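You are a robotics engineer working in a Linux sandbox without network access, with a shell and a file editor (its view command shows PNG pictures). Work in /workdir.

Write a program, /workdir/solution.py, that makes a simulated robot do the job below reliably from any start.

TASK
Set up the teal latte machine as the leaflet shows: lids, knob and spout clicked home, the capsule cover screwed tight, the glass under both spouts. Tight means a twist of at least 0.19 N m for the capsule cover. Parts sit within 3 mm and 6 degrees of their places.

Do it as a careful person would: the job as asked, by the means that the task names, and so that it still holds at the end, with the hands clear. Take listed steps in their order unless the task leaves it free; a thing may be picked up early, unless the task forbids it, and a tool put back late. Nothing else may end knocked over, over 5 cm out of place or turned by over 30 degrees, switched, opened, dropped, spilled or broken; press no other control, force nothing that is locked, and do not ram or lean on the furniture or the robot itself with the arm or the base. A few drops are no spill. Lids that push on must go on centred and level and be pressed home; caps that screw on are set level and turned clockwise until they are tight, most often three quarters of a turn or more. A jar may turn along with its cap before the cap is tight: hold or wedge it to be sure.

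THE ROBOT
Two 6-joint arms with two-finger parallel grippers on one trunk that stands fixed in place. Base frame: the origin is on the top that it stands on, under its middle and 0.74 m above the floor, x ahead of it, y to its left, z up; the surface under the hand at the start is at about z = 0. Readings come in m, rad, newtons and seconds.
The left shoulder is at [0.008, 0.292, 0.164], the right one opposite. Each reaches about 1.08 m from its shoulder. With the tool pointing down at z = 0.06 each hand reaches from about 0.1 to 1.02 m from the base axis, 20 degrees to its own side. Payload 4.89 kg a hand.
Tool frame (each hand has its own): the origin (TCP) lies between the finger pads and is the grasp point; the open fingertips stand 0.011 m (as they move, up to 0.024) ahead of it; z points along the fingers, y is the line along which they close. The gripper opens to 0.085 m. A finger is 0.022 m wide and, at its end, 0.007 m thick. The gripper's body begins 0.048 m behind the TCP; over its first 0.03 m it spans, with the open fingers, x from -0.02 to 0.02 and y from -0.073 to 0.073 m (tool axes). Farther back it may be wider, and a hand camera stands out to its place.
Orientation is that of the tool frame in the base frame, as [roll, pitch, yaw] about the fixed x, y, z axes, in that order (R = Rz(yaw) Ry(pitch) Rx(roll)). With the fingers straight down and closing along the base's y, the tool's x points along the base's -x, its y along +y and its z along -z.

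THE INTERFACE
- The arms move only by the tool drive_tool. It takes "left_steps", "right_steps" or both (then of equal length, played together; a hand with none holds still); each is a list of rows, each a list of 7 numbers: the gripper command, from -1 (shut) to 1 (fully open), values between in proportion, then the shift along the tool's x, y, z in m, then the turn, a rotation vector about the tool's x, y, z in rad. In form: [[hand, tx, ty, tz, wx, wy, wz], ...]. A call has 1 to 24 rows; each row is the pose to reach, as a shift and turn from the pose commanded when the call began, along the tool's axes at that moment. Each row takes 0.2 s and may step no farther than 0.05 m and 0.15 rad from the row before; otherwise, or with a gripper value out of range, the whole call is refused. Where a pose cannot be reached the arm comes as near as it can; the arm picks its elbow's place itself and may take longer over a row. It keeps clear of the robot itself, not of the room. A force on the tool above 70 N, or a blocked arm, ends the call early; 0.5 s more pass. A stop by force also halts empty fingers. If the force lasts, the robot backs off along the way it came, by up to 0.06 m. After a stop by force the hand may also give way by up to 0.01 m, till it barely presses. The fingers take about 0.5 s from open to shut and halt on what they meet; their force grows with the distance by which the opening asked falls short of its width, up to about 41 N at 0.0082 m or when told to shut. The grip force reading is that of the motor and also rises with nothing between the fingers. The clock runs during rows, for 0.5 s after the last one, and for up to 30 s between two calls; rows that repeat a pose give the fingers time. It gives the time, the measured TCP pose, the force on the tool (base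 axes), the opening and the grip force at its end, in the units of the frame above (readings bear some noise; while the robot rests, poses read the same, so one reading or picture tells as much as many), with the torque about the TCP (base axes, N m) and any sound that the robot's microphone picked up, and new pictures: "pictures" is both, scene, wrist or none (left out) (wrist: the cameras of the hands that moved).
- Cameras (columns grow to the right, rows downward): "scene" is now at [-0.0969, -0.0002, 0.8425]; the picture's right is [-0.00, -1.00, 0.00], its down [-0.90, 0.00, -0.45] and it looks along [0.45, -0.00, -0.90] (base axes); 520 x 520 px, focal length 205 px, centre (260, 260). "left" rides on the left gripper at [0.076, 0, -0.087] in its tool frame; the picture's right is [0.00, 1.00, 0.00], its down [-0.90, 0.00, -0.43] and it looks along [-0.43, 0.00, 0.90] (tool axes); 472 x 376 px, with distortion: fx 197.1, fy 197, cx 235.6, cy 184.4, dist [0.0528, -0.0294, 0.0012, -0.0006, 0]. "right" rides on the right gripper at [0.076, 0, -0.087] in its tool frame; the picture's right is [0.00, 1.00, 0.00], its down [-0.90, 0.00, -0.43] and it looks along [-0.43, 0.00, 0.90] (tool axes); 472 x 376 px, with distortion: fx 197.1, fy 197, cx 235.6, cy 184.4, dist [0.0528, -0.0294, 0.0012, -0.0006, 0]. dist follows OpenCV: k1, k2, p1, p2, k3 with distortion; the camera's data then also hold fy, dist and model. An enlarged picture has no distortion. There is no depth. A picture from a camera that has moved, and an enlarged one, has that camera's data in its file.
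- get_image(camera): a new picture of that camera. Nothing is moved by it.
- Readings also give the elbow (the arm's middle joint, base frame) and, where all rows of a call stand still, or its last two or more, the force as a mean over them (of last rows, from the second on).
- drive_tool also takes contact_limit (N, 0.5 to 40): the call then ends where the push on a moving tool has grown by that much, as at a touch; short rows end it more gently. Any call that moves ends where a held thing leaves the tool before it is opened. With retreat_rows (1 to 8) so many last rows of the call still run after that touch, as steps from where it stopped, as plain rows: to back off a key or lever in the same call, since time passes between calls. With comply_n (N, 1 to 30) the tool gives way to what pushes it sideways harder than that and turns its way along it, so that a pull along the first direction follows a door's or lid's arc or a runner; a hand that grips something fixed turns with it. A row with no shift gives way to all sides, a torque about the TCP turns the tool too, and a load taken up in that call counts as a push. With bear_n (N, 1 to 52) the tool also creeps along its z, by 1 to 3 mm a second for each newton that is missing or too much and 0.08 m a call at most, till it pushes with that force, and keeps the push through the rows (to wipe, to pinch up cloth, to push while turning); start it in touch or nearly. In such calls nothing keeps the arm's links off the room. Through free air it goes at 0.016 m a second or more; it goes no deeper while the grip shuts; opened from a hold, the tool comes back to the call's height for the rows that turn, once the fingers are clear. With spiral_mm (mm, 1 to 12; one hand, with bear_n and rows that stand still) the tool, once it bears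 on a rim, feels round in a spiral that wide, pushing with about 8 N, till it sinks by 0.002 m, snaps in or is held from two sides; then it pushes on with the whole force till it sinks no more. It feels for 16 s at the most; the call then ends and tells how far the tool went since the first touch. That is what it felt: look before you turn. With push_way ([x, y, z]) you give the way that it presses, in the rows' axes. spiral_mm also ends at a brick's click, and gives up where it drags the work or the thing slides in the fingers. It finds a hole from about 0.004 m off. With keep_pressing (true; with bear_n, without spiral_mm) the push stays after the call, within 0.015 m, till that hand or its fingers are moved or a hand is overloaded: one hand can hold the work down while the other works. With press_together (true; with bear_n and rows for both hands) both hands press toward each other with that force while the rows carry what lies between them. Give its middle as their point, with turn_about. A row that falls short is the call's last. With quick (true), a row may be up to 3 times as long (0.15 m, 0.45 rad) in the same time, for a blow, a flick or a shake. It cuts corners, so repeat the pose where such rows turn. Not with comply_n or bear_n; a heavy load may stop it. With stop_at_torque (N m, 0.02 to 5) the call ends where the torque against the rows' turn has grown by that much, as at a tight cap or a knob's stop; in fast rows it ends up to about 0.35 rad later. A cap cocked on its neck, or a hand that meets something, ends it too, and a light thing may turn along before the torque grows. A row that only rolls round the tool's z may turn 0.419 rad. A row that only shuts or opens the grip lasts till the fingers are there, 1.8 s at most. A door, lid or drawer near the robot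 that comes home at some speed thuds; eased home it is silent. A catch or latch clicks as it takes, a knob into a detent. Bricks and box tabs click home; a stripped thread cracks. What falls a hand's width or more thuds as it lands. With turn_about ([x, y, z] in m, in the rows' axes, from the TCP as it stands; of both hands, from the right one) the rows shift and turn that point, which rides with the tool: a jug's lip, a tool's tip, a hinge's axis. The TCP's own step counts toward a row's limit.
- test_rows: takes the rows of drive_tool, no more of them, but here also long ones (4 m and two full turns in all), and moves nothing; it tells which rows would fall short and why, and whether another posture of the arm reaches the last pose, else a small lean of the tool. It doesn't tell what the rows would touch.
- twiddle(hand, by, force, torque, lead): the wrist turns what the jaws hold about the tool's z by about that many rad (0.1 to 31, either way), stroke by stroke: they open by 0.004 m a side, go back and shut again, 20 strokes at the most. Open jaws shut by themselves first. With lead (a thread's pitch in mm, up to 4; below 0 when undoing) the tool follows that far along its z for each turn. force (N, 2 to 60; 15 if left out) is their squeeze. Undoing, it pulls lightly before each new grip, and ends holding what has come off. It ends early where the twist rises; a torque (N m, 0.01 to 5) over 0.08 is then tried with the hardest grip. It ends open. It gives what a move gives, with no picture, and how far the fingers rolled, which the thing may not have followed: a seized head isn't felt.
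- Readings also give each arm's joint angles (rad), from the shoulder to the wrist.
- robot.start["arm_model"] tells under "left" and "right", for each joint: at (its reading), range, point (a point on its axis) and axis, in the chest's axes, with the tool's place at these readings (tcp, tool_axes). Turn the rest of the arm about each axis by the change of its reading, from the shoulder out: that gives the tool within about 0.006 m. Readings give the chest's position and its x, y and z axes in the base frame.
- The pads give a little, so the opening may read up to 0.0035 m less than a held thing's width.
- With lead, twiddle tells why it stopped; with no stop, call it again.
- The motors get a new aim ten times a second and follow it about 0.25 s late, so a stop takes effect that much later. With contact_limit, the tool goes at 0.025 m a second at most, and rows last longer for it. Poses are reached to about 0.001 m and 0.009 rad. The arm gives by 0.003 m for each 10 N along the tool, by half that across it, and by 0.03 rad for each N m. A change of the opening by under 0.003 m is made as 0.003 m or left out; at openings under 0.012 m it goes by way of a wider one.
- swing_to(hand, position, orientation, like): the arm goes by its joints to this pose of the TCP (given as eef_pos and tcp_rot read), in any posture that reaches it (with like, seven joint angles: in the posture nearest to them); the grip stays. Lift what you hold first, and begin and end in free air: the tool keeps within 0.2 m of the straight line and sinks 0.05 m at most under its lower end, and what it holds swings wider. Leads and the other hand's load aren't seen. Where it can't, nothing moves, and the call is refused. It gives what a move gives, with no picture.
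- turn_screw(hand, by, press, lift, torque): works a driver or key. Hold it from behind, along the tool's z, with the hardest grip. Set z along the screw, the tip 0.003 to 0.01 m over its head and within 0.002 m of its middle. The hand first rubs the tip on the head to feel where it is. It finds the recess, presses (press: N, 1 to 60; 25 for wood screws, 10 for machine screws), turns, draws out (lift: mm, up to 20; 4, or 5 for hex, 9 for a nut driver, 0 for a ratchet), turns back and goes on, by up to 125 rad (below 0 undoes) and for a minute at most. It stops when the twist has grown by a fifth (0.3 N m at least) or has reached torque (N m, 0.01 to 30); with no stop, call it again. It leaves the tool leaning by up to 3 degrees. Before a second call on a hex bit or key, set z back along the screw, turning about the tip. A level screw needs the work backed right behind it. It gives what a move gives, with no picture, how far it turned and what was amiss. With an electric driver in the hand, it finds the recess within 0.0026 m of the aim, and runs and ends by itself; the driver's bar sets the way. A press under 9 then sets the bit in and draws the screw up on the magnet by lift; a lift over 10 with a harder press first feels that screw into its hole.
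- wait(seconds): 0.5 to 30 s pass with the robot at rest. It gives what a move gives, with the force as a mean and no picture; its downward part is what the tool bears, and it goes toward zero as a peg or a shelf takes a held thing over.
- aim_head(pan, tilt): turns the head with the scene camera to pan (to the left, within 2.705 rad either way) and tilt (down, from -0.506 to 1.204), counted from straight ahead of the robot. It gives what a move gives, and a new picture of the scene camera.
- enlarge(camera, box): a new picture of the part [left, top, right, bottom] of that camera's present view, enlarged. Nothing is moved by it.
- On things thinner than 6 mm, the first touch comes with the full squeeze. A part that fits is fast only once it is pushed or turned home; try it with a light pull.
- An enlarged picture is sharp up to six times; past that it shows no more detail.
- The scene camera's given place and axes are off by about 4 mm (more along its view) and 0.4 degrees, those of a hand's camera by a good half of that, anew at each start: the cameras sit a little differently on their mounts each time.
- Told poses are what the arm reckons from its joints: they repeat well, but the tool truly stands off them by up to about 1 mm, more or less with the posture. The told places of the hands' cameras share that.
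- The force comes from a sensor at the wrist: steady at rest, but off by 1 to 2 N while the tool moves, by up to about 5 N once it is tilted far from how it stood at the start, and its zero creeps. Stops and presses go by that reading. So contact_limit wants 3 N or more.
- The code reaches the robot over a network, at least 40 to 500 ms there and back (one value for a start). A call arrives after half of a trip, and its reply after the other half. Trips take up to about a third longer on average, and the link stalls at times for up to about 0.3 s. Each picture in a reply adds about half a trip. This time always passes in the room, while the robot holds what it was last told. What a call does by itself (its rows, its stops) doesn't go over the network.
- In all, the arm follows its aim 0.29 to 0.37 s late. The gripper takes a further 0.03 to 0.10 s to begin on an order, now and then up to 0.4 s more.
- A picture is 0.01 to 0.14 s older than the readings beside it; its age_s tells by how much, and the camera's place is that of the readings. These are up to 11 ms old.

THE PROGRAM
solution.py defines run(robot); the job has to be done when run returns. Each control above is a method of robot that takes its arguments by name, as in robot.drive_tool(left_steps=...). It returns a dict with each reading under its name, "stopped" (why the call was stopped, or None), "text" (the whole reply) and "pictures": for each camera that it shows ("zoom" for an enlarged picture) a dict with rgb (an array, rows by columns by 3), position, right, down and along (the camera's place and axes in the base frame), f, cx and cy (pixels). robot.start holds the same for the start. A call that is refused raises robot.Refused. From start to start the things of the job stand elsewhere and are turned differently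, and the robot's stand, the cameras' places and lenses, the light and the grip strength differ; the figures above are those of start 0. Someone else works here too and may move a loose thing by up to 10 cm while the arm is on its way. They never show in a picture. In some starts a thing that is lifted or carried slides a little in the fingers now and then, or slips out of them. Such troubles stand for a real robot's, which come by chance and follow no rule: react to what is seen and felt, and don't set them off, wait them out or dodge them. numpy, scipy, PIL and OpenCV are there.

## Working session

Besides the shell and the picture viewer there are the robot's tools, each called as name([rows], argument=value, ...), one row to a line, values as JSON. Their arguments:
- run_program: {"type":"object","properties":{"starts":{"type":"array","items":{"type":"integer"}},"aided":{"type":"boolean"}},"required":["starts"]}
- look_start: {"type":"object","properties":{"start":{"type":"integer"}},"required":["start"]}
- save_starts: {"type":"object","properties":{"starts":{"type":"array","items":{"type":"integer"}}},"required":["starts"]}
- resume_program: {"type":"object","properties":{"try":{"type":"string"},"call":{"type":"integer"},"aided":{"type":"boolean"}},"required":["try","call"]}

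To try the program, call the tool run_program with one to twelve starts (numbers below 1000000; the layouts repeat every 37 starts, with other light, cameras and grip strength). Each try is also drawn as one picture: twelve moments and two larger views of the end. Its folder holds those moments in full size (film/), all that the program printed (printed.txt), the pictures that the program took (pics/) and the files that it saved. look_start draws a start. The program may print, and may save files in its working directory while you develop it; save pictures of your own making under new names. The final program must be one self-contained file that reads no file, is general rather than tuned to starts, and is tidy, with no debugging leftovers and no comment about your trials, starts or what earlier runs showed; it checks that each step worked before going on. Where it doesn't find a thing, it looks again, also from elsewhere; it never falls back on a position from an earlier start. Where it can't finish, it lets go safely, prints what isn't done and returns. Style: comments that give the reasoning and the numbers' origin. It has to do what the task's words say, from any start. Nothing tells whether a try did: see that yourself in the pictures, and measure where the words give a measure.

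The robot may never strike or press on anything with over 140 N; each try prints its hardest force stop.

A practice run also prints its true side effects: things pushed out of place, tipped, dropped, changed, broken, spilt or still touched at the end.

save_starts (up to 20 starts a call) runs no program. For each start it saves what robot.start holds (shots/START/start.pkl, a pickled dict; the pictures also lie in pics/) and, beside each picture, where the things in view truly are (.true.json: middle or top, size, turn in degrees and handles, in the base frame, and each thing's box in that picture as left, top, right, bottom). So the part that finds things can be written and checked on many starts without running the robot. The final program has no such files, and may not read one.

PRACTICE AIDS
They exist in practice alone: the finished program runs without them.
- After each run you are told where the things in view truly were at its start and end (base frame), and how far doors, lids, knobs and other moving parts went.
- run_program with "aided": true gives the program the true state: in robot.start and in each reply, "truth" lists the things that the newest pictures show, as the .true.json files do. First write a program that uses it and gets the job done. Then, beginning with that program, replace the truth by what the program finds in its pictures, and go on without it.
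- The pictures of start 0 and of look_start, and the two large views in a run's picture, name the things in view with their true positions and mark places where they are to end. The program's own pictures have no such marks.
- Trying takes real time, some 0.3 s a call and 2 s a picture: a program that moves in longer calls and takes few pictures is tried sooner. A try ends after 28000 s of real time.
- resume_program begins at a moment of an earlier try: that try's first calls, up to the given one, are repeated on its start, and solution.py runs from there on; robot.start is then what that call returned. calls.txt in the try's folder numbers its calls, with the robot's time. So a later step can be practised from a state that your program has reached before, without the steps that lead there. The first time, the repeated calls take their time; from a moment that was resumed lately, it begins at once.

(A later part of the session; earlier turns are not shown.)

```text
    #607 fit drip grid met 0.94 moved [-1.16  1.43 -0.47] [0.02 0.   0.04] vs truth [ 0.75 -0.29 -0.22] 0.1
    #607 fit drip grid socket met 0.94 moved [-0.01  0.01 -0.  ] [0. 0. 0.] vs truth [ 0.75 -0.28 -0.22] 0.1
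    #613 t=1086 drive_tool left p=[292.4  38.9 108. ] F=[-1.8 -5.7  2.3] M=[0.49 0.03 0.76] w=53.2 ff=39.8 stopped in row 5 (left hand): TOUCH
    glass: load - goal [-0.    0.02  1.72] F=[-1.8 -5.7  2.3]
    #616 fit glass met 0.82 moved [ 0.23 -0.18  1.45] [ 0.26 -0.39 -0.11] vs truth [-0.02 -0.44  1.23] -0.0

start 40: the program ran to its end; ended at 747 s after 363 calls; force stops 0; side effects: none; picture: runs/009_start40/film.png
truly, at the start (base frame, m): teal latte machine middle [0.373, 0.084, 0.092], turned -93.0 degrees; small drip tray middle [0.455, 0.301, 0.012], turned -48.0 degrees; drip grid middle [0.201, 0.177, 0.007], turned -137.0 degrees; tall water tank middle [0.545, 0.469, 0.07], turned 26.0 degrees; purple coffee capsule middle [0.085, 0.22, 0.013], turned 44.0 degrees; short milk container middle [0.518, -0.206, 0.048], turned -8.0 degrees; suction tube middle [0.259, -0.203, 0.069], turned -120.0 degrees; latte glass middle [0.378, 0.516, 0.038], turned -31.0 degrees; water tank lid middle [0.365, 0.409, 0.013], turned -94.0 degrees; capsule cover middle [0.313, 0.308, 0.023], turned 151.0 degrees; frothing lid middle [0.386, -0.233, 0.015], turned 95.0 degrees; froth knob middle [0.402, -0.15, 0.011], turned -21.0 degrees; milk spout middle [0.295, -0.141, 0.038], turned -120.0 degrees; leaflet middle [0.624, 0.08, 0.233], turned -90.0 degrees; drying block middle [0.282, -0.163, 0.018], turned -120.0 degrees; letter d middle [0.443, -0.396, 0.038], turned -90.0 degrees
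truly, at the end (base frame, m): teal latte machine middle [0.373, 0.084, 0.092], turned -93.0 degrees; small drip tray middle [0.327, 0.084, 0.02], turned -94.0 degrees; drip grid middle [0.327, 0.084, 0.033], turned -93.0 degrees; tall water tank middle [0.397, 0.174, 0.082], turned -93.0 degrees; purple coffee capsule middle [0.397, 0.079, 0.188], turned 103.0 degrees; short milk container middle [0.322, -0.009, 0.06], turned 87.0 degrees; latte glass middle [0.326, 0.084, 0.078], turned 148.0 degrees; water tank lid middle [0.397, 0.174, 0.159], turned 87.0 degrees; capsule cover middle [0.397, 0.08, 0.198], turned -41.0 degrees; frothing lid middle [0.322, -0.009, 0.116], turned -93.0 degrees; froth knob middle [0.325, -0.023, 0.142], turned -3.0 degrees; milk spout middle [0.312, 0.042, 0.134], turned -93.0 degrees; leaflet middle [0.624, 0.08, 0.233], turned -90.0 degrees
 [ 0.   -0.01 -0.3 ] vs truth [ 0.04  0.55 -0.07] -0.3
    #317 fit milk spout met 0.76 moved [-0.05  0.08 -0.07] [-0.04 -0.24 -0.23] vs truth [-0.    0.62 -0.14] -0.5
    #321 fit milk spout met 0.74 moved [-0.13 -0.06 -0.15] [ 0.    0.01 -0.07] vs truth [-0.4   0.21 -0.27] -0.1
#321 == put milk spout [right cost 2.6 tilt 0 w 16]
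    #323 fit milk spout met 0.73 moved [-0.06 -0.05 -0.08] [ 0.   -0.   -0.06] vs truth [ 0.64  0.2  -1.09] 0.4
    #324 fit frothing lid met 0.88 moved [-0.41 -0.66 -0.01] [ 0.01 -0.01  0.49] vs truth [-0.11 -0.49  0.83] 0.3
    #324 fit frothing lid socket met 0.94 moved [-0.05 -0.    0.  ] [-0.  0.  0.] vs truth [-0.16 -0.5   0.83] 0.3
    #330 t=671 drive_tool right p=[310.5  18.3 158.9] F=[ 0.2 -0.2  0.9] M=[ 0.02  0.03 -0.01] w=16.1 ff=37.0 stopped in row 15 (right hand): TOUCH
    milk spout: load - goal [0.22 0.04 0.39] F=[ 0.2 -0.2  0.9]
    #331 t=673 drive_tool right p=[310.7  18.5 158.6] F=[-0.7 -1.   7.3] M=[-0.01 -0.01 -0.01] w=16.1 ff=36.9 
    #332 t=675 drive_tool right p=[310.7  19.  158.5] F=[-2.3 -1.9 15. ] M=[-0.1  -0.01 -0.01] w=16.1 ff=36.4 
    #333 t=677 drive_tool right p=[310.5  18.9 157.4] F=[-1.6 -2.3 19.7] M=[-0.09 -0.06 -0.03] w=16.1 ff=37.1 heard: snap
    #334 t=679 drive_tool right p=[310.6  18.6 157.6] F=[ 0.5 -0.3 -0.1] M=[ 0.04 -0.08 -0.01] w=16.1 ff=36.7 
    #337 fit milk spout met 0.73 moved [ 0.1  -0.08 -0.26] [-0.05 -0.04 -0.32] vs truth [-0.53 -0.02  0.58] -0.1
#337 == take glass [left cost 3.8 tilt -60 w 52]
    #341 fit glass met 0.90 moved [0.87 0.49 0.99] [-0.02  0.04  0.21] vs truth [0.87 0.49 0.99] -0.0
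    #344 fit glass met 0.86 moved [-0.35 -0.22  0.22] [-0.01  0.04  0.27] vs truth [0.52 0.27 1.2 ] 0.0
    #349 fit glass met 0.74 moved [0.09 0.45 0.1 ] [-0.08 -0.12 -0.05] vs truth [0.34 0.34 1.9 ] -0.0
#349 == put glass [left cost 3.8 tilt -60 w 52]
    #352 fit glass met 0.69 moved [ 1.61 -0.77  2.82] [0.04 0.67 0.02] vs truth [0.38 0.7  1.66] 0.0
    #353 fit drip grid met 0.94 moved [-0.19  0.55 -0.49] [-0.    0.01 -0.24] vs truth [ 0.19  0.57 -0.66] 0.5
    #353 fit drip grid socket met 0.94 moved [ 0.    0.01 -0.  ] [-0.    0.   -0.01] vs truth [ 0.19  0.57 -0.67] 0.5
    #358 t=733 drive_tool left p=[308.2  90.5 100.2] F=[-1.  -0.6 -1.1] M=[-0.02 -0.3   0.1 ] w=52.0 ff=34.9 stopped in row 5 (left hand): TOUCH
    glass: load - goal [-0.03 -0.1   1.89] F=[-1.  -0.6 -1.1]
    #361 fit glass met 0.83 moved [ 0.11 -0.46  1.16] [-0.15  0.31  0.14] vs truth [0.31 0.17 0.49] 0.0

start 41: the program ran to its end; ended at 286 s after 289 calls; force stops 0; side effects: none; picture: runs/009_start41/film.png
truly, at the start (base frame, m): teal latte machine middle [0.345, 0.083, 0.092], turned -90.0 degrees; small drip tray middle [0.381, 0.349, 0.012], turned -28.0 degrees; drip grid middle [0.053, 0.105, 0.007], turned -126.0 degrees; tall water tank middle [0.543, 0.41, 0.07], turned 28.0 degrees; purple coffee capsule middle [0.199, 0.117, 0.013], turned 127.0 degrees; short milk container middle [0.475, -0.208, 0.048], turned -56.0 degrees; suction tube middle [0.227, -0.209, 0.069], turned -98.0 degrees; latte glass middle [0.3, 0.54, 0.038], turned -78.0 degrees; capsule cover middle [0.192, 0.01, 0.023], turned -81.0 degrees; frothing lid middle [0.332, -0.194, 0.015], turned 44.0 degrees; froth knob middle [0.205, -0.054, 0.011], turned 100.0 degrees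; milk spout middle [0.237, -0.137, 0.038], turned -98.0 degrees; leaflet middle [0.568, 0.074, 0.233], turned -91.0 degrees; letter d middle [0.393, -0.396, 0.038], turned -90.0 degrees; letter h middle [0.337, -0.396, 0.038], turned -90.0 degrees; letter e middle [0.393, -0.442, 0.038], turned -90.0 degrees
truly, at the end (base frame, m): teal latte machine middle [0.345, 0.083, 0.092], turned -90.0 degrees; small drip tray middle [0.3, 0.081, 0.02], turned 90.0 degrees; drip grid middle [0.053, 0.105, 0.007], turned -126.0 degrees; tall water tank middle [0.543, 0.41, 0.07], turned 28.0 degrees; purple coffee capsule middle [0.199, 0.117, 0.013], turned 127.0 degrees; short milk container middle [0.475, -0.208, 0.048], turned -56.0 degrees; suction tube middle [0.227, -0.209, 0.069], turned -98.0 degrees; latte glass middle [0.3, 0.54, 0.038], turned -78.0 degrees; water tank lid middle [0.073, 0.29, 0.013], turned 126.0 degrees; capsule cover middle [0.192, 0.01, 0.023], turned -81.0 degrees; frothing lid middle [0.332, -0.194, 0.015], turned 44.0 degrees; froth knob middle [0.205, -0.054, 0.011], turned 100.0 degrees; milk spout middle [0.237, -0.137, 0.038], turned -98.0 degrees; drying block middle [0.234, -0.163, 0.018], turned -98.0 degrees
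05, 0.007], 'size': [0.056, 0.074, 0.014], 'yaw': -126.0, 'tilt': 0, 'foot_top_z': [0.0, 0.014]}
#244 == take drip grid [left cost 5.5 tilt 26 w 56]
    #247 fit drip grid met 0.84 moved [-0.26 -0.1   0.09] [ 0.04 -0.01 -0.07] vs truth [-0.26 -0.1   0.09] -0.1
    #249 t=251 drive_tool left p=[ 26.2 124.5  47. ] F=[-0.3  0.8  0.7] M=[-0.06  0.01  0.02] w=68.0 ff=0.1 left hand out of reach, approached as far as the arm can: row 3 (row 3: the arm would meet the robot's body; short by 0.012 m and 0.0 rad)
    #250 fit drip grid met 0.82 moved [-0.23  0.31  0.15] [ 0.03 -0.    0.01] vs truth [-0.49  0.21  0.24] -0.1
the fingers did not meet the drip grid.
#252 == back_off
   find {'name': 'drip grid', 'centre': [0.053, 0.105, 0.007], 'size': [0.056, 0.074, 0.014], 'yaw': -126.0, 'tilt': 0, 'foot_top_z': [0.0, 0.014]}
#262 == take drip grid [left cost 5.5 tilt 26 w 56]
    #265 fit drip grid met 0.85 moved [-0.3   0.03  0.07] [ 0.03 -0.01 -0.11] vs truth [-0.3   0.03  0.07] -0.1
    #267 t=265 drive_tool left p=[ 26.3 124.8  44.6] F=[-0.6  0.3  0.9] M=[0.03 0.   0.06] w=68.0 ff=0.1 left hand out of reach, approached as far as the arm can: row 3 (row 3: the arm would meet the robot's body; short by 0.011 m and 0.0 rad)
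    #268 fit drip grid met 0.83 moved [0.02 0.18 0.02] [ 0.05  0.   -0.03] vs truth [-0.28  0.21  0.08] -0.1
the fingers did not meet the drip grid.
#270 == back_off
   find {'name': 'drip grid', 'centre': [0.053, 0.105, 0.007], 'size': [0.056, 0.074, 0.014], 'yaw': -126.0, 'tilt': 0, 'foot_top_z': [0.0, 0.014]}
#280 == take drip grid [left cost 5.5 tilt 26 w 56]
    #283 fit drip grid met 0.85 moved [-0.28  0.29 -0.13] [ 0.01  0.   -0.14] vs truth [-0.28  0.29 -0.13] -0.1
    #285 t=279 drive_tool left p=[ 26.3 124.1  45.3] F=[-0.7  0.1  1. ] M=[ 0.05 -0.01  0.08] w=68.0 ff=0.0 left hand out of reach, approached as far as the arm can: row 3 (row 3: the arm would meet the robot's body; short by 0.011 m and 0.0 rad)
    #286 fit drip grid met 0.82 moved [-0.02 -0.44  0.2 ] [ 0.02 -0.01  0.01] vs truth [-0.3  -0.14  0.07] -0.1
the fingers did not meet the drip grid.
#288 == back_off
Traceback (most recent call last):
  File "solution.py", line 1641, in run
    try: Job(robot).work()
         ~~~~~~~~~~~~~~~^^
  File "solution.py", line 1512, in work
    self.install(part)
    ~~~~~~~~~~~~^^^^^^
  File "solution.py", line 1507, in install
    raise Trouble(f'the {part.name} could not be fitted')
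<run_path>.Trouble: the drip grid could not be fitted

start 42: the program ran to its end; ended at 1396 s after 673 calls; force stops 0; side effects: none; picture: runs/009_start42/film.png
truly, at the start (base frame, m): teal latte machine middle [0.407, 0.072, 0.092], turned -87.0 degrees; small drip tray middle [0.209, 0.085, 0.012], turned 105.0 degrees; drip grid middle [0.217, -0.019, 0.007], turned -70.0 degrees; tall water tank middle [0.49, 0.337, 0.07], turned 102.0 degrees; purple coffee capsule middle [0.263, -0.261, 0.013], turned -55.0 degrees; short milk container middle [0.435, -0.127, 0.048], turned 0.0 degrees; suction tube middle [0.381, -0.293, 0.069], turned -71.0 degrees; latte glass middle [0.136, 0.315, 0.038], turned -4.0 degrees; water tank lid middle [0.315, 0.303, 0.013], turned -174.0 degrees; capsule cover middle [0.149, 0.175, 0.023], turned 159.0 degrees; frothing lid middle [0.157, -0.109, 0.015], turned -13.0 degrees; froth knob middle [0.282, -0.139, 0.011], turned -66.0 degrees; milk spout middle [0.358, -0.224, 0.038], turned -71.0 degrees; leaflet middle [0.624, 0.03, 0.233], turned -90.0 degrees; letter d middle [0.443, -0.446, 0.038], turned -90.0 degrees; letter e middle [0.443, -0.492, 0.038], turned -90.0 degrees
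truly, at the end (base frame, m): teal latte machine middle [0.407, 0.072, 0.092], turned -87.0 degrees; small drip tray middle [0.362, 0.067, 0.02], turned -87.0 degrees; drip grid middle [0.363, 0.068, 0.033], turned -87.0 degrees; tall water tank middle [0.422, 0.164, 0.082], turned 93.0 degrees; short milk container middle [0.367, -0.025, 0.06], turned 93.0 degrees; latte glass middle [0.363, 0.067, 0.078], turned -132.0 degrees; water tank lid middle [0.422, 0.164, 0.159], turned -87.0 degrees; capsule cover middle [0.432, 0.071, 0.198], turned -6.0 degrees; frothing lid middle [0.367, -0.025, 0.116], turned -87.0 degrees; froth knob middle [0.372, -0.039, 0.142], turned -28.0 degrees; milk spout middle [0.351, 0.025, 0.134], turned -85.0 degrees; leaflet middle [0.624, 0.03, 0.233], turned -90.0 degrees
ar: 62 N | stops so far: 1
    #660 t=1368 drive_tool left p=[343.8  70.2 103.8] F=[-3.3 -2.3  0.4] M=[ 0.11 -0.4   0.38] w=52.8 ff=46.7 hardest press of base, trunk or arm so far: 62 N | stops so far: 1 | stopped in row 5 (left hand): TOUCH
    #661 fit glass met 0.67 moved [ 0.12 -0.06 -0.02] [ 0.12  0.02 -0.  ] vs truth [ 0.14 -0.36  1.96] -0.0
    #662 t=1371 drive_tool left p=[343.8  70.3 103.8] F=[-3.6 -2.1 -0.2] M=[ 0.11 -0.41  0.37] w=52.8 ff=46.6 hardest press of base, trunk or arm so far: 62 N | stops so far: 1
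    #663 t=1373 drive_tool left p=[346.   71.7 104. ] F=[-3.9 -2.3 -1.8] M=[ 0.14 -0.42  0.39] w=52.8 ff=46.8 hardest press of base, trunk or arm so far: 62 N | stops so far: 1
    #664 t=1374 drive_tool left p=[344.7  70.6 105. ] F=[-3.9 -2.1 -1.9] M=[ 0.12 -0.44  0.38] w=52.8 ff=46.3 hardest press of base, trunk or arm so far: 62 N | stops so far: 1
    #665 t=1376 drive_tool left p=[346.   70.4 104.9] F=[-4.  -1.8 -1.7] M=[ 0.12 -0.42  0.36] w=52.8 ff=46.0 hardest press of base, trunk or arm so far: 62 N | stops so far: 1
    #666 t=1378 drive_tool left p=[345.4  71.5 103.9] F=[-3.8 -2.3 -0.8] M=[ 0.11 -0.46  0.36] w=52.8 ff=47.2 hardest press of base, trunk or arm so far: 62 N | stops so far: 1
    #667 t=1380 drive_tool left p=[345.4  71.6 103.8] F=[-3.9 -2.  -1.1] M=[ 0.14 -0.41  0.36] w=52.8 ff=46.6 hardest press of base, trunk or arm so far: 62 N | stops so far: 1
    #668 t=1381 drive_tool left p=[345.1  70.7 103.6] F=[-3.8 -2.  -0.2] M=[ 0.11 -0.45  0.36] w=52.8 ff=46.8 hardest press of base, trunk or arm so far: 62 N | stops so far: 1 | stopped in row 5 (left hand): TOUCH
    glass: load - goal [ 1.56 -0.36  1.9 ] F=[-3.8 -2.  -0.2]
    #669 t=1383 drive_tool left p=[345.2  70.8 103.5] F=[-3.9 -2.  -0.8] M=[ 0.12 -0.42  0.38] w=66.4 ff=0.1 hardest press of base, trunk or arm so far: 62 N | stops so far: 1
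    #670 t=1386 drive_tool left p=[303.1  79.1 129.7] F=[-3.  -2.3 -1.3] M=[ 0.13 -0.41  0.4 ] w=66.4 ff=0.0 hardest press of base, trunk or arm so far: 62 N | stops so far: 1
    #671 fit glass met 0.75 moved [ 1.58 -0.55  1.56] [ 0.42  0.11 -0.05] vs truth [ 0.27 -0.06  1.37] 0.0
    #672 t=1393 drive_tool left p=[502.6 200.  389. ] F=[-0.9 -0.1 -1.5] M=[ 0.04 -0.2  -0.03] w=66.4 ff=0.0 hardest press of base, trunk or arm so far: 62 N | stops so far: 1
    #673 t=1396 drive_tool left p=[462.4 285.3 484.2] F=[ 0.3  0.3 -0.8] M=[-0.04  0.04  0.  ] w=66.4 ff=0.1 hardest press of base, trunk or arm so far: 62 N | stops so far: 1

start 43: the program ran to its end; ended at 975 s after 477 calls; force stops 0; side effects: none; picture: runs/009_start43/film.png
truly, at the start (base frame, m): teal latte machine middle [0.395, 0.083, 0.092], turned -90.0 degrees; small drip tray middle [0.231, 0.304, 0.012], turned 171.0 degrees; drip grid middle [0.216, 0.191, 0.007], turned -106.0 degrees; tall water tank middle [0.4, 0.317, 0.07], turned 168.0 degrees; purple coffee capsule middle [0.206, -0.183, 0.013], turned 61.0 degrees; short milk container middle [0.438, -0.155, 0.048], turned 18.0 degrees; suction tube middle [0.308, -0.223, 0.069], turned -81.0 degrees; latte glass middle [0.239, 0.1, 0.038], turned 100.0 degrees; water tank lid middle [0.476, 0.439, 0.013], turned 4.0 degrees; capsule cover middle [0.154, 0.083, 0.023], turned 56.0 degrees; frothing lid middle [0.156, -0.03, 0.015], turned 43.0 degrees; froth knob middle [0.376, -0.26, 0.011], turned 161.0 degrees; milk spout middle [0.297, -0.151, 0.038], turned -81.0 degrees; letter d middle [0.443, -0.396, 0.038], turned -90.0 degrees; leaflet middle [0.624, 0.08, 0.233], turned -90.0 degrees; letter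 h middle [0.387, -0.396, 0.038], turned -90.0 degrees
truly, at the end (base frame, m): teal latte machine middle [0.395, 0.083, 0.092], turned -90.0 degrees; small drip tray middle [0.35, 0.079, 0.02], turned 90.0 degrees; drip grid middle [0.35, 0.079, 0.033], turned -90.0 degrees; tall water tank middle [0.415, 0.174, 0.082], turned 90.0 degrees; short milk container middle [0.351, -0.012, 0.06], turned 90.0 degrees; latte glass middle [0.35, 0.079, 0.078], turned 30.0 degrees; water tank lid middle [0.415, 0.174, 0.159], turned -90.0 degrees; capsule cover middle [0.42, 0.08, 0.198], turned -159.0 degrees; frothing lid middle [0.351, -0.012, 0.116], turned -90.0 degrees; froth knob middle [0.355, -0.026, 0.142], turned 150.0 degrees; milk spout middle [0.338, 0.038, 0.134], turned -91.0 degrees; leaflet middle [0.624, 0.08, 0.233], turned -90.0 degrees
-0.52 -0.1 ] [-0.03 -0.1   0.  ] vs truth [ 0.24 -0.52 -0.1 ] 0.0
    #430 fit milk spout met 0.86 moved [-0.3   0.44 -0.2 ] [-0.03 -0.08  0.13] vs truth [-0.06 -0.08 -0.3 ] 0.1
    #436 fit milk spout met 0.83 moved [ 0.19  0.01 -0.  ] [ 0.02 -0.   -0.18] vs truth [ 0.44 -0.7  -0.17] 1.0
#436 == put milk spout [left cost 2.6 tilt 0 w 16]
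    #438 fit milk spout met 0.81 moved [-0.01  0.01 -0.06] [-0.01 -0.01 -0.13] vs truth [ 0.04  0.54 -1.08] 0.3
    #439 fit frothing lid met 0.91 moved [ 0.76  0.43 -0.06] [-0.01 -0.01  0.19] vs truth [-0.27  0.74  0.65] 0.0
    #439 fit frothing lid socket met 0.98 moved [-0.01 -0.03  0.  ] [-0.  0.  0.] vs truth [-0.27  0.71  0.65] 0.0
    #445 t=902 drive_tool left p=[337.5  14.6 158.8] F=[1.  0.  1.1] M=[-0.02  0.12 -0.02] w=16.0 ff=42.9 stopped in row 15 (left hand): TOUCH
    milk spout: load - goal [ 0.25 -0.69  0.19] F=[1.  0.  1.1]
    #446 t=904 drive_tool left p=[337.7  14.4 158.6] F=[0.2 0.8 7.8] M=[ 0.03  0.17 -0.02] w=16.0 ff=42.6 
    #447 t=906 drive_tool left p=[337.9  14.2 158.5] F=[-1.5  2.6 15.4] M=[ 0.06  0.23 -0.02] w=16.0 ff=43.0 
    #448 t=908 drive_tool left p=[337.6  14.4 157.6] F=[-3.6  4.6 20.5] M=[0.05 0.23 0.  ] w=16.0 ff=42.4 heard: snap
    #449 t=910 drive_tool left p=[337.5  14.3 157.7] F=[1.  0.4 1. ] M=[-0.08  0.18  0.  ] w=16.0 ff=42.6 
    #452 fit milk spout met 0.82 moved [ 0.19 -0.33 -0.3 ] [ 0.11 -0.08 -0.37] vs truth [0.35 0.38 0.35] 0.6
#452 == take glass [right cost 4.9 tilt -45 w 52]
    #457 fit glass met 0.93 moved [ 0.36 -0.52  0.24] [ 0.   0.  -0.2] vs truth [-0.03 -0.46  1.9 ] -0.0
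    #460 fit glass met 0.92 moved [-0.08 -0.13  0.01] [0.01 0.   0.07] vs truth [-0.11 -0.59  1.91] -0.0
    #465 fit glass met 0.89 moved [-0.04 -0.25 -0.05] [ 0.11 -0.01 -0.03] vs truth [-0.12 -0.05  2.31] -0.0
#465 == put glass [right cost 4.9 tilt -45 w 52]
    #468 fit glass met 0.69 moved [-0.02  0.03  0.05] [ 0.03 -0.01  0.  ] vs truth [0.3  0.02 1.88] 0.0
    #469 fit drip grid met 0.88 moved [ 0.71 -1.82  0.28] [ 0.   -0.    0.06] vs truth [ 0.89 -0.54 -0.05] -0.1
    #469 fit drip grid socket met 0.87 moved [-0.04 -0.01  0.  ] [ 0.    0.   -0.02] vs truth [ 0.85 -0.55 -0.05] -0.1
    #472 t=961 drive_tool right p=[335.6  82.9 105.3] F=[-0.7 -1.3  0.9] M=[ 0.13 -0.02  0.21] w=53.2 ff=44.8 stopped in row 4 (right hand): TOUCH
    glass: load - goal [0.36 0.42 1.83] F=[-0.7 -1.3  0.9]
    #475 fit glass met 0.73 moved [0.58 0.56 1.45] [-0.16 -0.42  0.15] vs truth [0.44 0.02 1.41] -0.0

start 44: the program ran to its end; ended at 810 s after 468 calls; force stops 0; side effects: none; picture: runs/009_start44/film.png
truly, at the start (base frame, m): teal latte machine middle [0.385, 0.027, 0.092], turned -90.0 degrees; small drip tray middle [0.171, 0.298, 0.012], turned 87.0 degrees; drip grid middle [0.119, -0.094, 0.007], turned 123.0 degrees; tall water tank middle [0.512, 0.283, 0.07], turned -120.0 degrees; purple coffee capsule middle [0.438, -0.175, 0.013], turned 145.0 degrees; short milk container middle [0.307, -0.35, 0.048], turned 97.0 degrees; suction tube middle [0.271, -0.246, 0.069], turned -89.0 degrees; latte glass middle [0.371, 0.255, 0.038], turned 26.0 degrees; water tank lid middle [0.177, 0.109, 0.013], turned 177.0 degrees; capsule cover middle [0.21, 0.005, 0.023], turned -43.0 degrees; frothing lid middle [0.469, -0.316, 0.015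], turned 134.0 degrees; froth knob middle [0.174, -0.201, 0.011], turned 72.0 degrees; milk spout middle [0.27, -0.173, 0.038], turned -89.0 degrees; leaflet middle [0.623, -0.024, 0.233], turned -88.0 degrees; letter d middle [0.443, -0.496, 0.038], turned -90.0 degrees; drying block middle [0.271, -0.199, 0.018], turned -89.0 degrees
truly, at the end (base frame, m): teal latte machine middle [0.385, 0.027, 0.092], turned -90.0 degrees; small drip tray middle [0.34, 0.024, 0.02], turned -90.0 degrees; drip grid middle [0.341, 0.024, 0.033], turned -90.0 degrees; tall water tank middle [0.405, 0.118, 0.082], turned 90.0 degrees; purple coffee capsule middle [0.411, 0.025, 0.188], turned 149.0 degrees; short milk container middle [0.341, -0.067, 0.06], turned 90.0 degrees; suction tube middle [0.346, -0.081, 0.083], turned -60.0 degrees; latte glass middle [0.341, 0.025, 0.078], turned 165.0 degrees; water tank lid middle [0.405, 0.118, 0.159], turned -90.0 degrees; capsule cover middle [0.41, 0.024, 0.198], turned 141.0 degrees; frothing lid middle [0.341, -0.067, 0.116], turned -90.0 degrees; froth knob middle [0.345, -0.081, 0.142], turned 105.0 degrees; milk spout middle [0.328, -0.017, 0.134], turned -90.0 degrees; leaflet middle [0.623, -0.024, 0.233], turned -88.0 degrees
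 moved [ 0.66 -1.   -0.05] [-0.04 -0.07 -0.26] vs truth [ 0.66 -1.   -0.05] -0.3
    #418 fit milk spout met 0.88 moved [-0.06  0.22 -0.22] [-0.02 -0.12  0.15] vs truth [ 0.6  -0.78 -0.26] -0.1
    #425 fit milk spout met 0.76 moved [-0.08  0.06 -0.09] [ 0.03  0.   -0.2 ] vs truth [ 1.12 -0.95 -0.23] 0.7
#425 == put milk spout [left cost 2.8 tilt 0 w 16]
    #427 fit milk spout met 0.78 moved [-0.09  0.07 -0.11] [ 0.01  0.   -0.21] vs truth [ 0.32 -0.94 -1.05] 1.0
    #428 fit frothing lid met 0.88 moved [0.96 1.28 0.13] [-0.01 -0.01  0.13] vs truth [0.46 0.51 0.98] 0.3
    #428 fit frothing lid socket met 1.00 moved [-0.03 -0.03  0.  ] [0. 0. 0.] vs truth [0.43 0.48 0.98] 0.4
    #434 t=735 drive_tool left p=[328.1 -41.3 158.4] F=[-0.9 -0.5  1.2] M=[-0.06 -0.19 -0.01] w=16.1 ff=30.6 stopped in row 17 (left hand): TOUCH
    milk spout: load - goal [ 0.46 -0.31 -0.29] F=[-0.9 -0.5  1.2]
    #435 t=736 drive_tool left p=[328.3 -41.7 158.2] F=[-1.3  0.3  6.9] M=[ 0.   -0.17 -0.01] w=16.1 ff=30.9 
    #436 t=738 drive_tool left p=[328.3 -41.5 158. ] F=[-0.9 -0.3 14.1] M=[ 0.01 -0.18 -0.01] w=16.1 ff=30.5 
    #437 t=740 drive_tool left p=[328.2 -41.8 157.1] F=[-3.3  0.3 19. ] M=[ 0.   -0.1  -0.01] w=16.1 ff=30.5 heard: snap
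    #438 t=742 drive_tool left p=[328.  -41.8 157.3] F=[-0.2 -1.5  0.1] M=[-0.03 -0.18  0.  ] w=16.1 ff=30.5 
    #441 fit milk spout met 0.78 moved [ 0.43 -0.09  0.07] [0.07 0.18 0.27] vs truth [0.73 0.33 1.04] 0.6
#441 == take glass [left cost 3.4 tilt -60 w 52]
    #446 fit glass met 0.76 moved [1.16 0.53 1.42] [ 0.01  0.05 -0.17] vs truth [1.16 0.53 1.42] -0.0
    #449 fit glass met 0.82 moved [-0.02 -0.26  0.46] [ 0.01 -0.03 -0.12] vs truth [1.14 0.27 1.87] -0.0
    #452 fit glass met 0.72 moved [-0.34  0.12  0.11] [ 0.03 -0.03 -0.02] vs truth [0.61 0.13 2.3 ] -0.0
#452 == put glass [left cost 3.4 tilt -60 w 52]
    #456 fit glass met 0.71 moved [-0.01  0.16  0.08] [-0.08 -0.03 -0.  ] vs truth [-0.84  0.18  1.8 ] 0.0
    #457 fit drip grid met 0.91 moved [1.01 0.64 0.17] [ 0.01 -0.   -0.  ] vs truth [ 0.07  0.83 -0.04] 0.2
    #457 fit drip grid socket met 0.91 moved [0.01 0.01 0.  ] [ 0. -0. -0.] vs truth [ 0.08  0.83 -0.04] 0.2
    #463 t=797 drive_tool left p=[322.6  29.7 102.7] F=[-3.6 -1.5  0.1] M=[ 0.03 -0.33  0.27] w=53.1 ff=36.2 stopped in row 5 (left hand): TOUCH
    glass: load - goal [0.16 0.29 1.67] F=[-3.6 -1.5  0.1]
    #466 fit glass met 0.84 moved [ 0.46 -0.11  1.09] [ 0.06  0.46 -0.14] vs truth [-0.44 -0.27  1.05] 0.0

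start 45: the program ran to its end; ended at 737 s after 423 calls; force stops 0; side effects: none; picture: runs/009_start45/film.png
truly, at the start (base frame, m): teal latte machine middle [0.306, -0.015, 0.092], turned -88.0 degrees; small drip tray middle [0.204, 0.197, 0.012], turned -115.0 degrees; drip grid middle [0.402, 0.263, 0.007], turned -13.0 degrees; tall water tank middle [0.308, 0.213, 0.07], turned -75.0 degrees; purple coffee capsule middle [0.171, 0.033, 0.013], turned 124.0 degrees; short milk container middle [0.064, -0.163, 0.048], turned -138.0 degrees; suction tube middle [0.213, -0.319, 0.069], turned -84.0 degrees; latte glass middle [0.164, 0.296, 0.038], turned 147.0 degrees; water tank lid middle [0.388, 0.396, 0.013], turned -138.0 degrees; capsule cover middle [0.065, 0.089, 0.023], turned -151.0 degrees; frothing lid middle [0.32, -0.34, 0.015], turned -113.0 degrees; froth knob middle [0.429, -0.283, 0.011], turned 117.0 degrees; milk spout middle [0.206, -0.247, 0.038], turned -84.0 degrees; leaflet middle [0.519, -0.027, 0.233], turned -89.0 degrees
truly, at the end (base frame, m): teal latte machine middle [0.306, -0.015, 0.092], turned -88.0 degrees; small drip tray middle [0.259, -0.02, 0.02], turned -88.0 degrees; drip grid middle [0.258, -0.02, 0.033], turned 92.0 degrees; tall water tank middle [0.324, 0.076, 0.082], turned -88.0 degrees; short milk container middle [0.064, -0.163, 0.048], turned -138.0 degrees; suction tube middle [0.213, -0.319, 0.069], turned -84.0 degrees; latte glass middle [0.164, 0.296, 0.038], turned 147.0 degrees; water tank lid middle [0.324, 0.076, 0.159], turned 92.0 degrees; capsule cover middle [0.331, -0.018, 0.198], turned 158.0 degrees; frothing lid middle [0.32, -0.34, 0.015], turned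 -113.0 degrees; froth knob middle [0.429, -0.283, 0.011], turned 117.0 degrees; milk spout middle [0.206, -0.247, 0.038], turned -84.0 degrees; drying block middle [0.209, -0.273, 0.018], turned -84.0 degrees; letter h middle [0.287, -0.496, 0.038], turned -90.0 degrees; leaflet middle [0.519, -0.027, 0.233], turned -89.0 degrees; letter d middle [0.343, -0.496, 0.038], turned -90.0 degrees
] [ 0.01 -0.01  0.2 ] vs truth [0.69 0.29 0.16] -0.7
the milk container is not where it was.
#358 == back_off
   find {'name': 'short milk container', 'centre': [0.064, -0.163, 0.048], 'size': [0.075, 0.054, 0.095], 'yaw': -138.0, 'tilt': 0, 'foot_top_z': [0.0, 0.095]}
#368 == take milk container [right cost 3.3 tilt 15 w 54]
    #371 fit milk container met 0.54 moved [ 0.11 -0.02 -0.44] [-0.02 -0.04 -1.08] vs truth [ 0.11 -0.02 -0.44] -1.1
    #374 fit milk container met 0.42 moved [0.34 0.33 0.83] [ 0.01 -0.02  0.46] vs truth [0.45 0.31 0.39] -0.6
the milk container is not where it was.
#374 == back_off
   find {'name': 'short milk container', 'centre': [0.064, -0.163, 0.048], 'size': [0.075, 0.054, 0.095], 'yaw': -138.0, 'tilt': 0, 'foot_top_z': [0.0, 0.095]}
#384 == take milk container [right cost 3.3 tilt 15 w 54]
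    #387 fit milk container met 0.52 moved [ 0.01 -0.26 -0.66] [-0.   -0.06 -1.15] vs truth [ 0.01 -0.26 -0.66] -1.2
    #390 fit milk container met 0.45 moved [0.6  0.4  1.07] [ 0.01 -0.01  0.57] vs truth [0.61 0.14 0.41] -0.6
the milk container is not where it was.
#390 == back_off
   find {'name': 'short milk container', 'centre': [0.064, -0.163, 0.048], 'size': [0.075, 0.054, 0.095], 'yaw': -138.0, 'tilt': 0, 'foot_top_z': [0.0, 0.095]}
#400 == take milk container [right cost 3.3 tilt 15 w 54]
    #403 fit milk container met 0.55 moved [ 0.02 -0.15 -0.2 ] [-0.02 -0.05 -0.92] vs truth [ 0.02 -0.15 -0.2 ] -0.9
    #406 fit milk container met 0.45 moved [0.78 0.52 0.56] [ 0.   -0.01  0.4 ] vs truth [0.8  0.37 0.36] -0.5
the milk container is not where it was.
#406 == back_off
   find {'name': 'short milk container', 'centre': [0.064, -0.163, 0.048], 'size': [0.075, 0.054, 0.095], 'yaw': -138.0, 'tilt': 0, 'foot_top_z': [0.0, 0.095]}
#416 == take milk container [right cost 3.3 tilt 15 w 54]
    #419 fit milk container met 0.52 moved [ 0.05  0.07 -0.23] [-0.01 -0.   -0.92] vs truth [ 0.05  0.07 -0.23] -0.9
    #422 fit milk container met 0.42 moved [0.66 0.38 0.53] [ 0.01 -0.01  0.35] vs truth [0.71 0.45 0.3 ] -0.6
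the milk container is not where it was.
#422 == back_off
Traceback (most recent call last):
  File "solution.py", line 1641, in run
    try: Job(robot).work()
         ~~~~~~~~~~~~~~~^^
  File "solution.py", line 1512, in work
    self.install(part)
    ~~~~~~~~~~~~^^^^^^
  File "solution.py", line 1507, in install
    raise Trouble(f'the {part.name} could not be fitted')
<run_path>.Trouble: the milk container could not be fitted

start 46: the program ran to its end; ended at 1135 s after 601 calls; force stops 0; side effects: none; picture: runs/009_start46/film.png
truly, at the start (base frame, m): teal latte machine middle [0.421, -0.066, 0.092], turned -90.0 degrees; small drip tray middle [0.142, 0.161, 0.012], turned -168.0 degrees; drip grid middle [0.252, -0.002, 0.007], turned -113.0 degrees; tall water tank middle [0.398, 0.177, 0.07], turned -93.0 degrees; purple coffee capsule middle [0.259, -0.126, 0.013], turned 157.0 degrees; short milk container middle [0.49, -0.362, 0.048], turned -57.0 degrees; suction tube middle [0.24, -0.307, 0.069], turned -106.0 degrees; latte glass middle [0.309, 0.164, 0.038], turned -48.0 degrees; water tank lid middle [0.533, 0.257, 0.013], turned 139.0 degrees; capsule cover middle [0.119, -0.108, 0.023], turned 82.0 degrees; frothing lid middle [0.354, -0.293, 0.015], turned 88.0 degrees; froth knob middle [0.141, -0.011, 0.011], turned -64.0 degrees; milk spout middle [0.26, -0.238, 0.038], turned -106.0 degrees; leaflet middle [0.624, -0.07, 0.233], turned -90.0 degrees; letter d middle [0.443, -0.546, 0.038], turned -90.0 degrees; letter e middle [0.443, -0.592, 0.038], turned -90.0 degrees
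truly, at the end (base frame, m): teal latte machine middle [0.421, -0.066, 0.092], turned -90.0 degrees; small drip tray middle [0.375, -0.069, 0.02], turned 90.0 degrees; drip grid middle [0.376, -0.069, 0.033], turned -91.0 degrees; tall water tank middle [0.441, 0.025, 0.082], turned -89.0 degrees; short milk container middle [0.377, -0.16, 0.06], turned -90.0 degrees; suction tube middle [0.381, -0.174, 0.083], turned -105.0 degrees; latte glass middle [0.309, 0.164, 0.038], turned -48.0 degrees; water tank lid middle [0.441, 0.025, 0.159], turned 91.0 degrees; capsule cover middle [0.446, -0.069, 0.198], turned -24.0 degrees; frothing lid middle [0.377, -0.16, 0.116], turned -90.0 degrees; froth knob middle [0.381, -0.174, 0.142], turned 165.0 degrees; milk spout middle [0.364, -0.11, 0.134], turned -91.0 degrees; leaflet middle [0.624, -0.07, 0.233], turned -90.0 degrees
 is not where it was.
#522 == back_off
   find {'name': 'latte glass', 'centre': [0.309, 0.164, 0.038], 'size': [0.055, 0.055, 0.076], 'yaw': -48.0, 'tilt': 0, 'foot_top_z': [0.0, 0.076]}
#532 == take glass [left cost 2.5 tilt -60 w 52]
    #535 fit glass met 0.43 moved [0.19 0.42 1.18] [-0.04  0.01 -0.12] vs truth [0.19 0.42 1.18] 0.0
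the glass is not where it was.
#535 == back_off
   find {'name': 'latte glass', 'centre': [0.309, 0.164, 0.038], 'size': [0.055, 0.055, 0.076], 'yaw': -48.0, 'tilt': 0, 'foot_top_z': [0.0, 0.076]}
#545 == take glass [left cost 2.5 tilt -60 w 52]
    #548 fit glass met 0.45 moved [-0.05  0.4   0.96] [-0.04  0.01 -0.02] vs truth [-0.05  0.4   0.96] -0.0
the glass is not where it was.
#548 == back_off
   find {'name': 'latte glass', 'centre': [0.309, 0.164, 0.038], 'size': [0.055, 0.055, 0.076], 'yaw': -48.0, 'tilt': 0, 'foot_top_z': [0.0, 0.076]}
#558 == take glass [left cost 2.5 tilt -60 w 52]
    #561 fit glass met 0.43 moved [0.04 0.44 1.02] [-0.03  0.01 -0.12] vs truth [0.04 0.44 1.02] -0.0
the glass is not where it was.
#561 == back_off
   find {'name': 'latte glass', 'centre': [0.309, 0.164, 0.038], 'size': [0.055, 0.055, 0.076], 'yaw': -48.0, 'tilt': 0, 'foot_top_z': [0.0, 0.076]}
#571 == take glass [left cost 2.5 tilt -60 w 52]
    #574 fit glass met 0.43 moved [0.3  0.4  1.13] [-0.04  0.01 -0.1 ] vs truth [0.3  0.4  1.13] -0.0
the glass is not where it was.
#574 == back_off
   find {'name': 'latte glass', 'centre': [0.309, 0.164, 0.038], 'size': [0.055, 0.055, 0.076], 'yaw': -48.0, 'tilt': 0, 'foot_top_z': [0.0, 0.076]}
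#584 == take glass [left cost 2.5 tilt -60 w 52]
    #587 fit glass met 0.44 moved [0.09 0.52 1.11] [-0.04  0.01 -0.14] vs truth [0.09 0.52 1.11] 0.0
the glass is not where it was.
#587 == back_off
   find {'name': 'latte glass', 'centre': [0.309, 0.164, 0.038], 'size': [0.055, 0.055, 0.076], 'yaw': -48.0, 'tilt': 0, 'foot_top_z': [0.0, 0.076]}
#597 == take glass [left cost 2.5 tilt -60 w 52]
    #600 fit glass met 0.45 moved [0.07 0.36 1.16] [-0.04  0.01 -0.06] vs truth [0.07 0.36 1.16] -0.0
the glass is not where it was.
#600 == back_off
Traceback (most recent call last):
  File "solution.py", line 1641, in run
    try: Job(robot).work()
         ~~~~~~~~~~~~~~~^^
  File "solution.py", line 1512, in work
    self.install(part)
    ~~~~~~~~~~~~^^^^^^
  File "solution.py", line 1507, in install
    raise Trouble(f'the {part.name} could not be fitted')
<run_path>.Trouble: the glass could not be fitted

start 47: the program ran to its end; ended at 519 s after 250 calls; force stops 0; side effects: lm jug is still touched; picture: runs/009_start47/film.png
truly, at the start (base frame, m): teal latte machine middle [0.351, -0.01, 0.092], turned -91.0 degrees; small drip tray middle [0.37, 0.405, 0.012], turned -63.0 degrees; drip grid middle [0.172, 0.292, 0.007], turned -68.0 degrees; tall water tank middle [0.41, 0.256, 0.07], turned -180.0 degrees; purple coffee capsule middle [0.188, 0.162, 0.013], turned -131.0 degrees; short milk container middle [0.125, -0.08, 0.048], turned 163.0 degrees; suction tube middle [0.204, -0.31, 0.069], turned -121.0 degrees; latte glass middle [0.152, 0.076, 0.038], turned 179.0 degrees; water tank lid middle [0.519, 0.377, 0.013], turned -40.0 degrees; capsule cover middle [0.296, 0.288, 0.023], turned -116.0 degrees; frothing lid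 middle [0.387, -0.345, 0.015], turned -177.0 degrees; froth knob middle [0.198, -0.17, 0.011], turned -64.0 degrees; milk spout middle [0.241, -0.248, 0.038], turned -121.0 degrees; leaflet middle [0.574, -0.02, 0.233], turned -90.0 degrees; letter d middle [0.393, -0.496, 0.038], turned -90.0 degrees; letter h middle [0.337, -0.496, 0.038], turned -90.0 degrees
truly, at the end (base frame, m): teal latte machine middle [0.351, -0.01, 0.092], turned -91.0 degrees; small drip tray middle [0.306, -0.012, 0.02], turned -91.0 degrees; drip grid middle [0.306, -0.012, 0.033], turned 89.0 degrees; tall water tank middle [0.374, 0.079, 0.082], turned 89.0 degrees; purple coffee capsule middle [0.377, -0.014, 0.188], turned -151.0 degrees; short milk container middle [0.305, -0.104, 0.11], turned 89.0 degrees; suction tube middle [0.204, -0.31, 0.069], turned -121.0 degrees; latte glass middle [0.152, 0.076, 0.038], turned 179.0 degrees; water tank lid middle [0.374, 0.079, 0.159], turned -91.0 degrees; capsule cover middle [0.376, -0.014, 0.198], turned 51.0 degrees; froth knob middle [0.198, -0.17, 0.011], turned -64.0 degrees; milk spout middle [0.241, -0.248, 0.038], turned -121.0 degrees; drying block middle [0.227, -0.27, 0.018], turned -121.0 degrees; leaflet middle [0.574, -0.02, 0.233], turned -90.0 degrees; letter h middle [0.337, -0.496, 0.038], turned -90.0 degrees; letter d middle [0.393, -0.496, 0.038], turned -90.0 degrees
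9] 0.0
the milk container does not sit in the fingers as it was taken.
#242 == back_off
#242 == put milk container [right cost 2.7 tilt 15 w 54]
    #243 fit milk container met 0.41 moved [ 0.07  0.17 -0.17] [-0.04 -0.08  0.15] vs truth [-0.04  0.11 -0.19] 0.0
the milk container does not sit in the fingers as it was taken.
#243 == back_off
#243 == put milk container [right cost 2.7 tilt 15 w 54]
    #244 fit milk container met 0.42 moved [ 0.12  0.26 -0.2 ] [-0.08 -0.13  0.15] vs truth [ 0.02  0.2  -0.21] 0.0
the milk container does not sit in the fingers as it was taken.
#244 == back_off
#244 == put milk container [right cost 2.7 tilt 15 w 54]
    #245 fit milk container met 0.41 moved [ 0.08  0.11 -0.13] [-0.07 -0.08  0.17] vs truth [-0.02  0.05 -0.15] 0.0
the milk container does not sit in the fingers as it was taken.
#245 == back_off
#245 == put milk container [right cost 2.7 tilt 15 w 54]
    #246 fit milk container met 0.44 moved [ 0.11  0.17 -0.18] [-0.08 -0.09  0.12] vs truth [ 0.    0.11 -0.19] -0.0
the milk container does not sit in the fingers as it was taken.
#246 == back_off
#246 == put milk container [right cost 2.7 tilt 15 w 54]
    #247 fit milk container met 0.42 moved [ 0.05  0.2  -0.18] [-0.02 -0.1   0.15] vs truth [-0.05  0.14 -0.19] 0.0
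the milk container does not sit in the fingers as it was taken.
#247 == back_off
#247 == put milk container [right cost 2.7 tilt 15 w 54]
    #248 fit milk container met 0.43 moved [ 0.06  0.12 -0.13] [-0.05 -0.09  0.15] vs truth [-0.05  0.06 -0.15] 0.0
the milk container does not sit in the fingers as it was taken.
#248 == back_off
#248 == put milk container [right cost 2.7 tilt 15 w 54]
    #249 fit milk container met 0.43 moved [ 0.08  0.15 -0.16] [-0.07 -0.1   0.12] vs truth [-0.03  0.09 -0.18] -0.0
the milk container does not sit in the fingers as it was taken.
#249 == back_off
#249 == put milk container [right cost 2.7 tilt 15 w 54]
    #250 fit milk container met 0.42 moved [ 0.11  0.25 -0.19] [-0.07 -0.11  0.16] vs truth [-0.    0.18 -0.2 ] 0.0
the milk container does not sit in the fingers as it was taken.
#250 == back_off
Traceback (most recent call last):
  File "solution.py", line 1641, in run
    try: Job(robot).work()
         ~~~~~~~~~~~~~~~^^
  File "solution.py", line 1512, in work
    self.install(part)
    ~~~~~~~~~~~~^^^^^^
  File "solution.py", line 1507, in install
    raise Trouble(f'the {part.name} could not be fitted')
<run_path>.Trouble: the milk container could not be fitted

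start 48: the program ran to its end; ended at 468 s after 347 calls; force stops 0; side effects: none; picture: runs/009_start48/film.png
truly, at the start (base frame, m): teal latte machine middle [0.406, 0.102, 0.092], turned -87.0 degrees; small drip tray middle [0.428, 0.465, 0.012], turned 33.0 degrees; tall water tank middle [0.346, 0.341, 0.07], turned 44.0 degrees; purple coffee capsule middle [0.218, 0.012, 0.013], turned -8.0 degrees; short milk container middle [0.443, -0.108, 0.048], turned -90.0 degrees; suction tube middle [0.328, -0.203, 0.069], turned -81.0 degrees; latte glass middle [0.526, 0.413, 0.038], turned -59.0 degrees; water tank lid middle [0.265, 0.479, 0.013], turned 116.0 degrees; capsule cover middle [0.263, 0.125, 0.023], turned -19.0 degrees; frothing lid middle [0.45, -0.252, 0.015], turned -29.0 degrees; froth knob middle [0.165, -0.026, 0.011], turned 173.0 degrees; milk spout middle [0.317, -0.132, 0.038], turned -81.0 degrees; letter d middle [0.443, -0.396, 0.038], turned -90.0 degrees; letter e middle [0.443, -0.442, 0.038], turned -90.0 degrees; leaflet middle [0.624, 0.08, 0.233], turned -90.0 degrees; letter h middle [0.387, -0.396, 0.038], turned -90.0 degrees
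truly, at the end (base frame, m): teal latte machine middle [0.406, 0.102, 0.092], turned -87.0 degrees; small drip tray middle [0.361, 0.097, 0.02], turned 93.0 degrees; drip grid middle [0.362, 0.097, 0.033], turned 93.0 degrees; tall water tank middle [0.421, 0.195, 0.082], turned -87.0 degrees; purple coffee capsule middle [0.218, 0.012, 0.013], turned -8.0 degrees; short milk container middle [0.443, -0.108, 0.048], turned -90.0 degrees; suction tube middle [0.328, -0.203, 0.069], turned -81.0 degrees; latte glass middle [0.526, 0.413, 0.038], turned -59.0 degrees; water tank lid middle [0.265, 0.479, 0.013], turned 116.0 degrees; capsule cover middle [0.121, 0.141, 0.023], turned -71.0 degrees; frothing lid middle [0.45, -0.252, 0.015], turned -29.0 degrees; froth knob middle [0.165, -0.026, 0.011], turned 173.0 degrees; milk spout middle [0.317, -0.132, 0.038], turned -81.0 degrees
1] 0.5
    #321 t=439 drive_tool left p=[267.3 473.1  56.9] F=[-0.4  1.6  0.7] M=[-0.22 -0.06  0.01] w=23.8 ff=0.1 left hand out of reach, approached as far as the arm can: row 3 (row 3: the arm would meet the robot's body; short by 0.011 m and 0.0 rad)
    #322 fit tank lid met 0.82 moved [0.07 0.16 0.03] [-0.01 -0.   -0.01] vs truth [-0.57  0.46  0.02] 0.5
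    #323 t=440 drive_tool left p=[267.3 473.2  55.8] F=[-0.2  2.1  0.3] M=[-0.29 -0.02  0.04] w=23.8 ff=0.1 left hand out of reach, approached as far as the arm can: row 2 (row 2: the arm would meet the robot's body; short by 0.007 m and 0.0 rad)
    #324 t=442 drive_tool left p=[267.3 473.2  55.9] F=[-0.1  2.1  0.2] M=[-0.28 -0.01  0.05] w=23.8 ff=0.0 left hand out of reach, approached as far as the arm can: row 2 (row 2: the arm would meet the robot's body; short by 0.008 m and 0.0 rad)
    #325 t=443 drive_tool left p=[267.3 473.2  55.9] F=[-0.2  2.1  0.6] M=[-0.28 -0.03  0.04] w=23.8 ff=0.0 left hand out of reach, approached as far as the arm can: row 2 (row 2: the arm would meet the robot's body; short by 0.008 m and 0.0 rad)
    #326 t=444 drive_tool left p=[267.3 473.2  55.9] F=[0.3 2.3 0.7] M=[-0.32  0.04  0.07] w=23.8 ff=0.0 left hand out of reach, approached as far as the arm can: row 2 (row 2: the arm would meet the robot's body; short by 0.008 m and 0.0 rad)
the fingers did not meet the tank lid.
#328 == back_off
   find {'name': 'water tank lid', 'centre': [0.265, 0.479, 0.013], 'size': [0.086, 0.055, 0.026], 'yaw': 116.0, 'tilt': 0, 'foot_top_z': [0.0, 0.026]}
#338 == take tank lid [left cost 3.6 tilt 15 w 12]
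    #341 fit tank lid met 0.82 moved [-0.75  0.58 -0.02] [-0.01 -0.01  0.45] vs truth [-0.75  0.58 -0.02] 0.4
    #343 t=461 drive_tool left p=[267.  473.5  56.9] F=[-0.2  0.6  0.4] M=[-0.1  -0.01  0.02] w=24.4 ff=0.1 left hand out of reach, approached as far as the arm can: row 3 (row 3: the arm would meet the robot's body; short by 0.012 m and 0.0 rad)
    #344 fit tank lid met 0.81 moved [ 0.19 -0.3   0.  ] [-0.01 -0.    0.  ] vs truth [-0.56  0.27 -0.01] 0.5
the fingers did not meet the tank lid.
#346 == back_off
Traceback (most recent call last):
  File "solution.py", line 1641, in run
    try: Job(robot).work()
         ~~~~~~~~~~~~~~~^^
  File "solution.py", line 1512, in work
    self.install(part)
    ~~~~~~~~~~~~^^^^^^
  File "solution.py", line 1507, in install
    raise Trouble(f'the {part.name} could not be fitted')
<run_path>.Trouble: the tank lid could not be fitted
```

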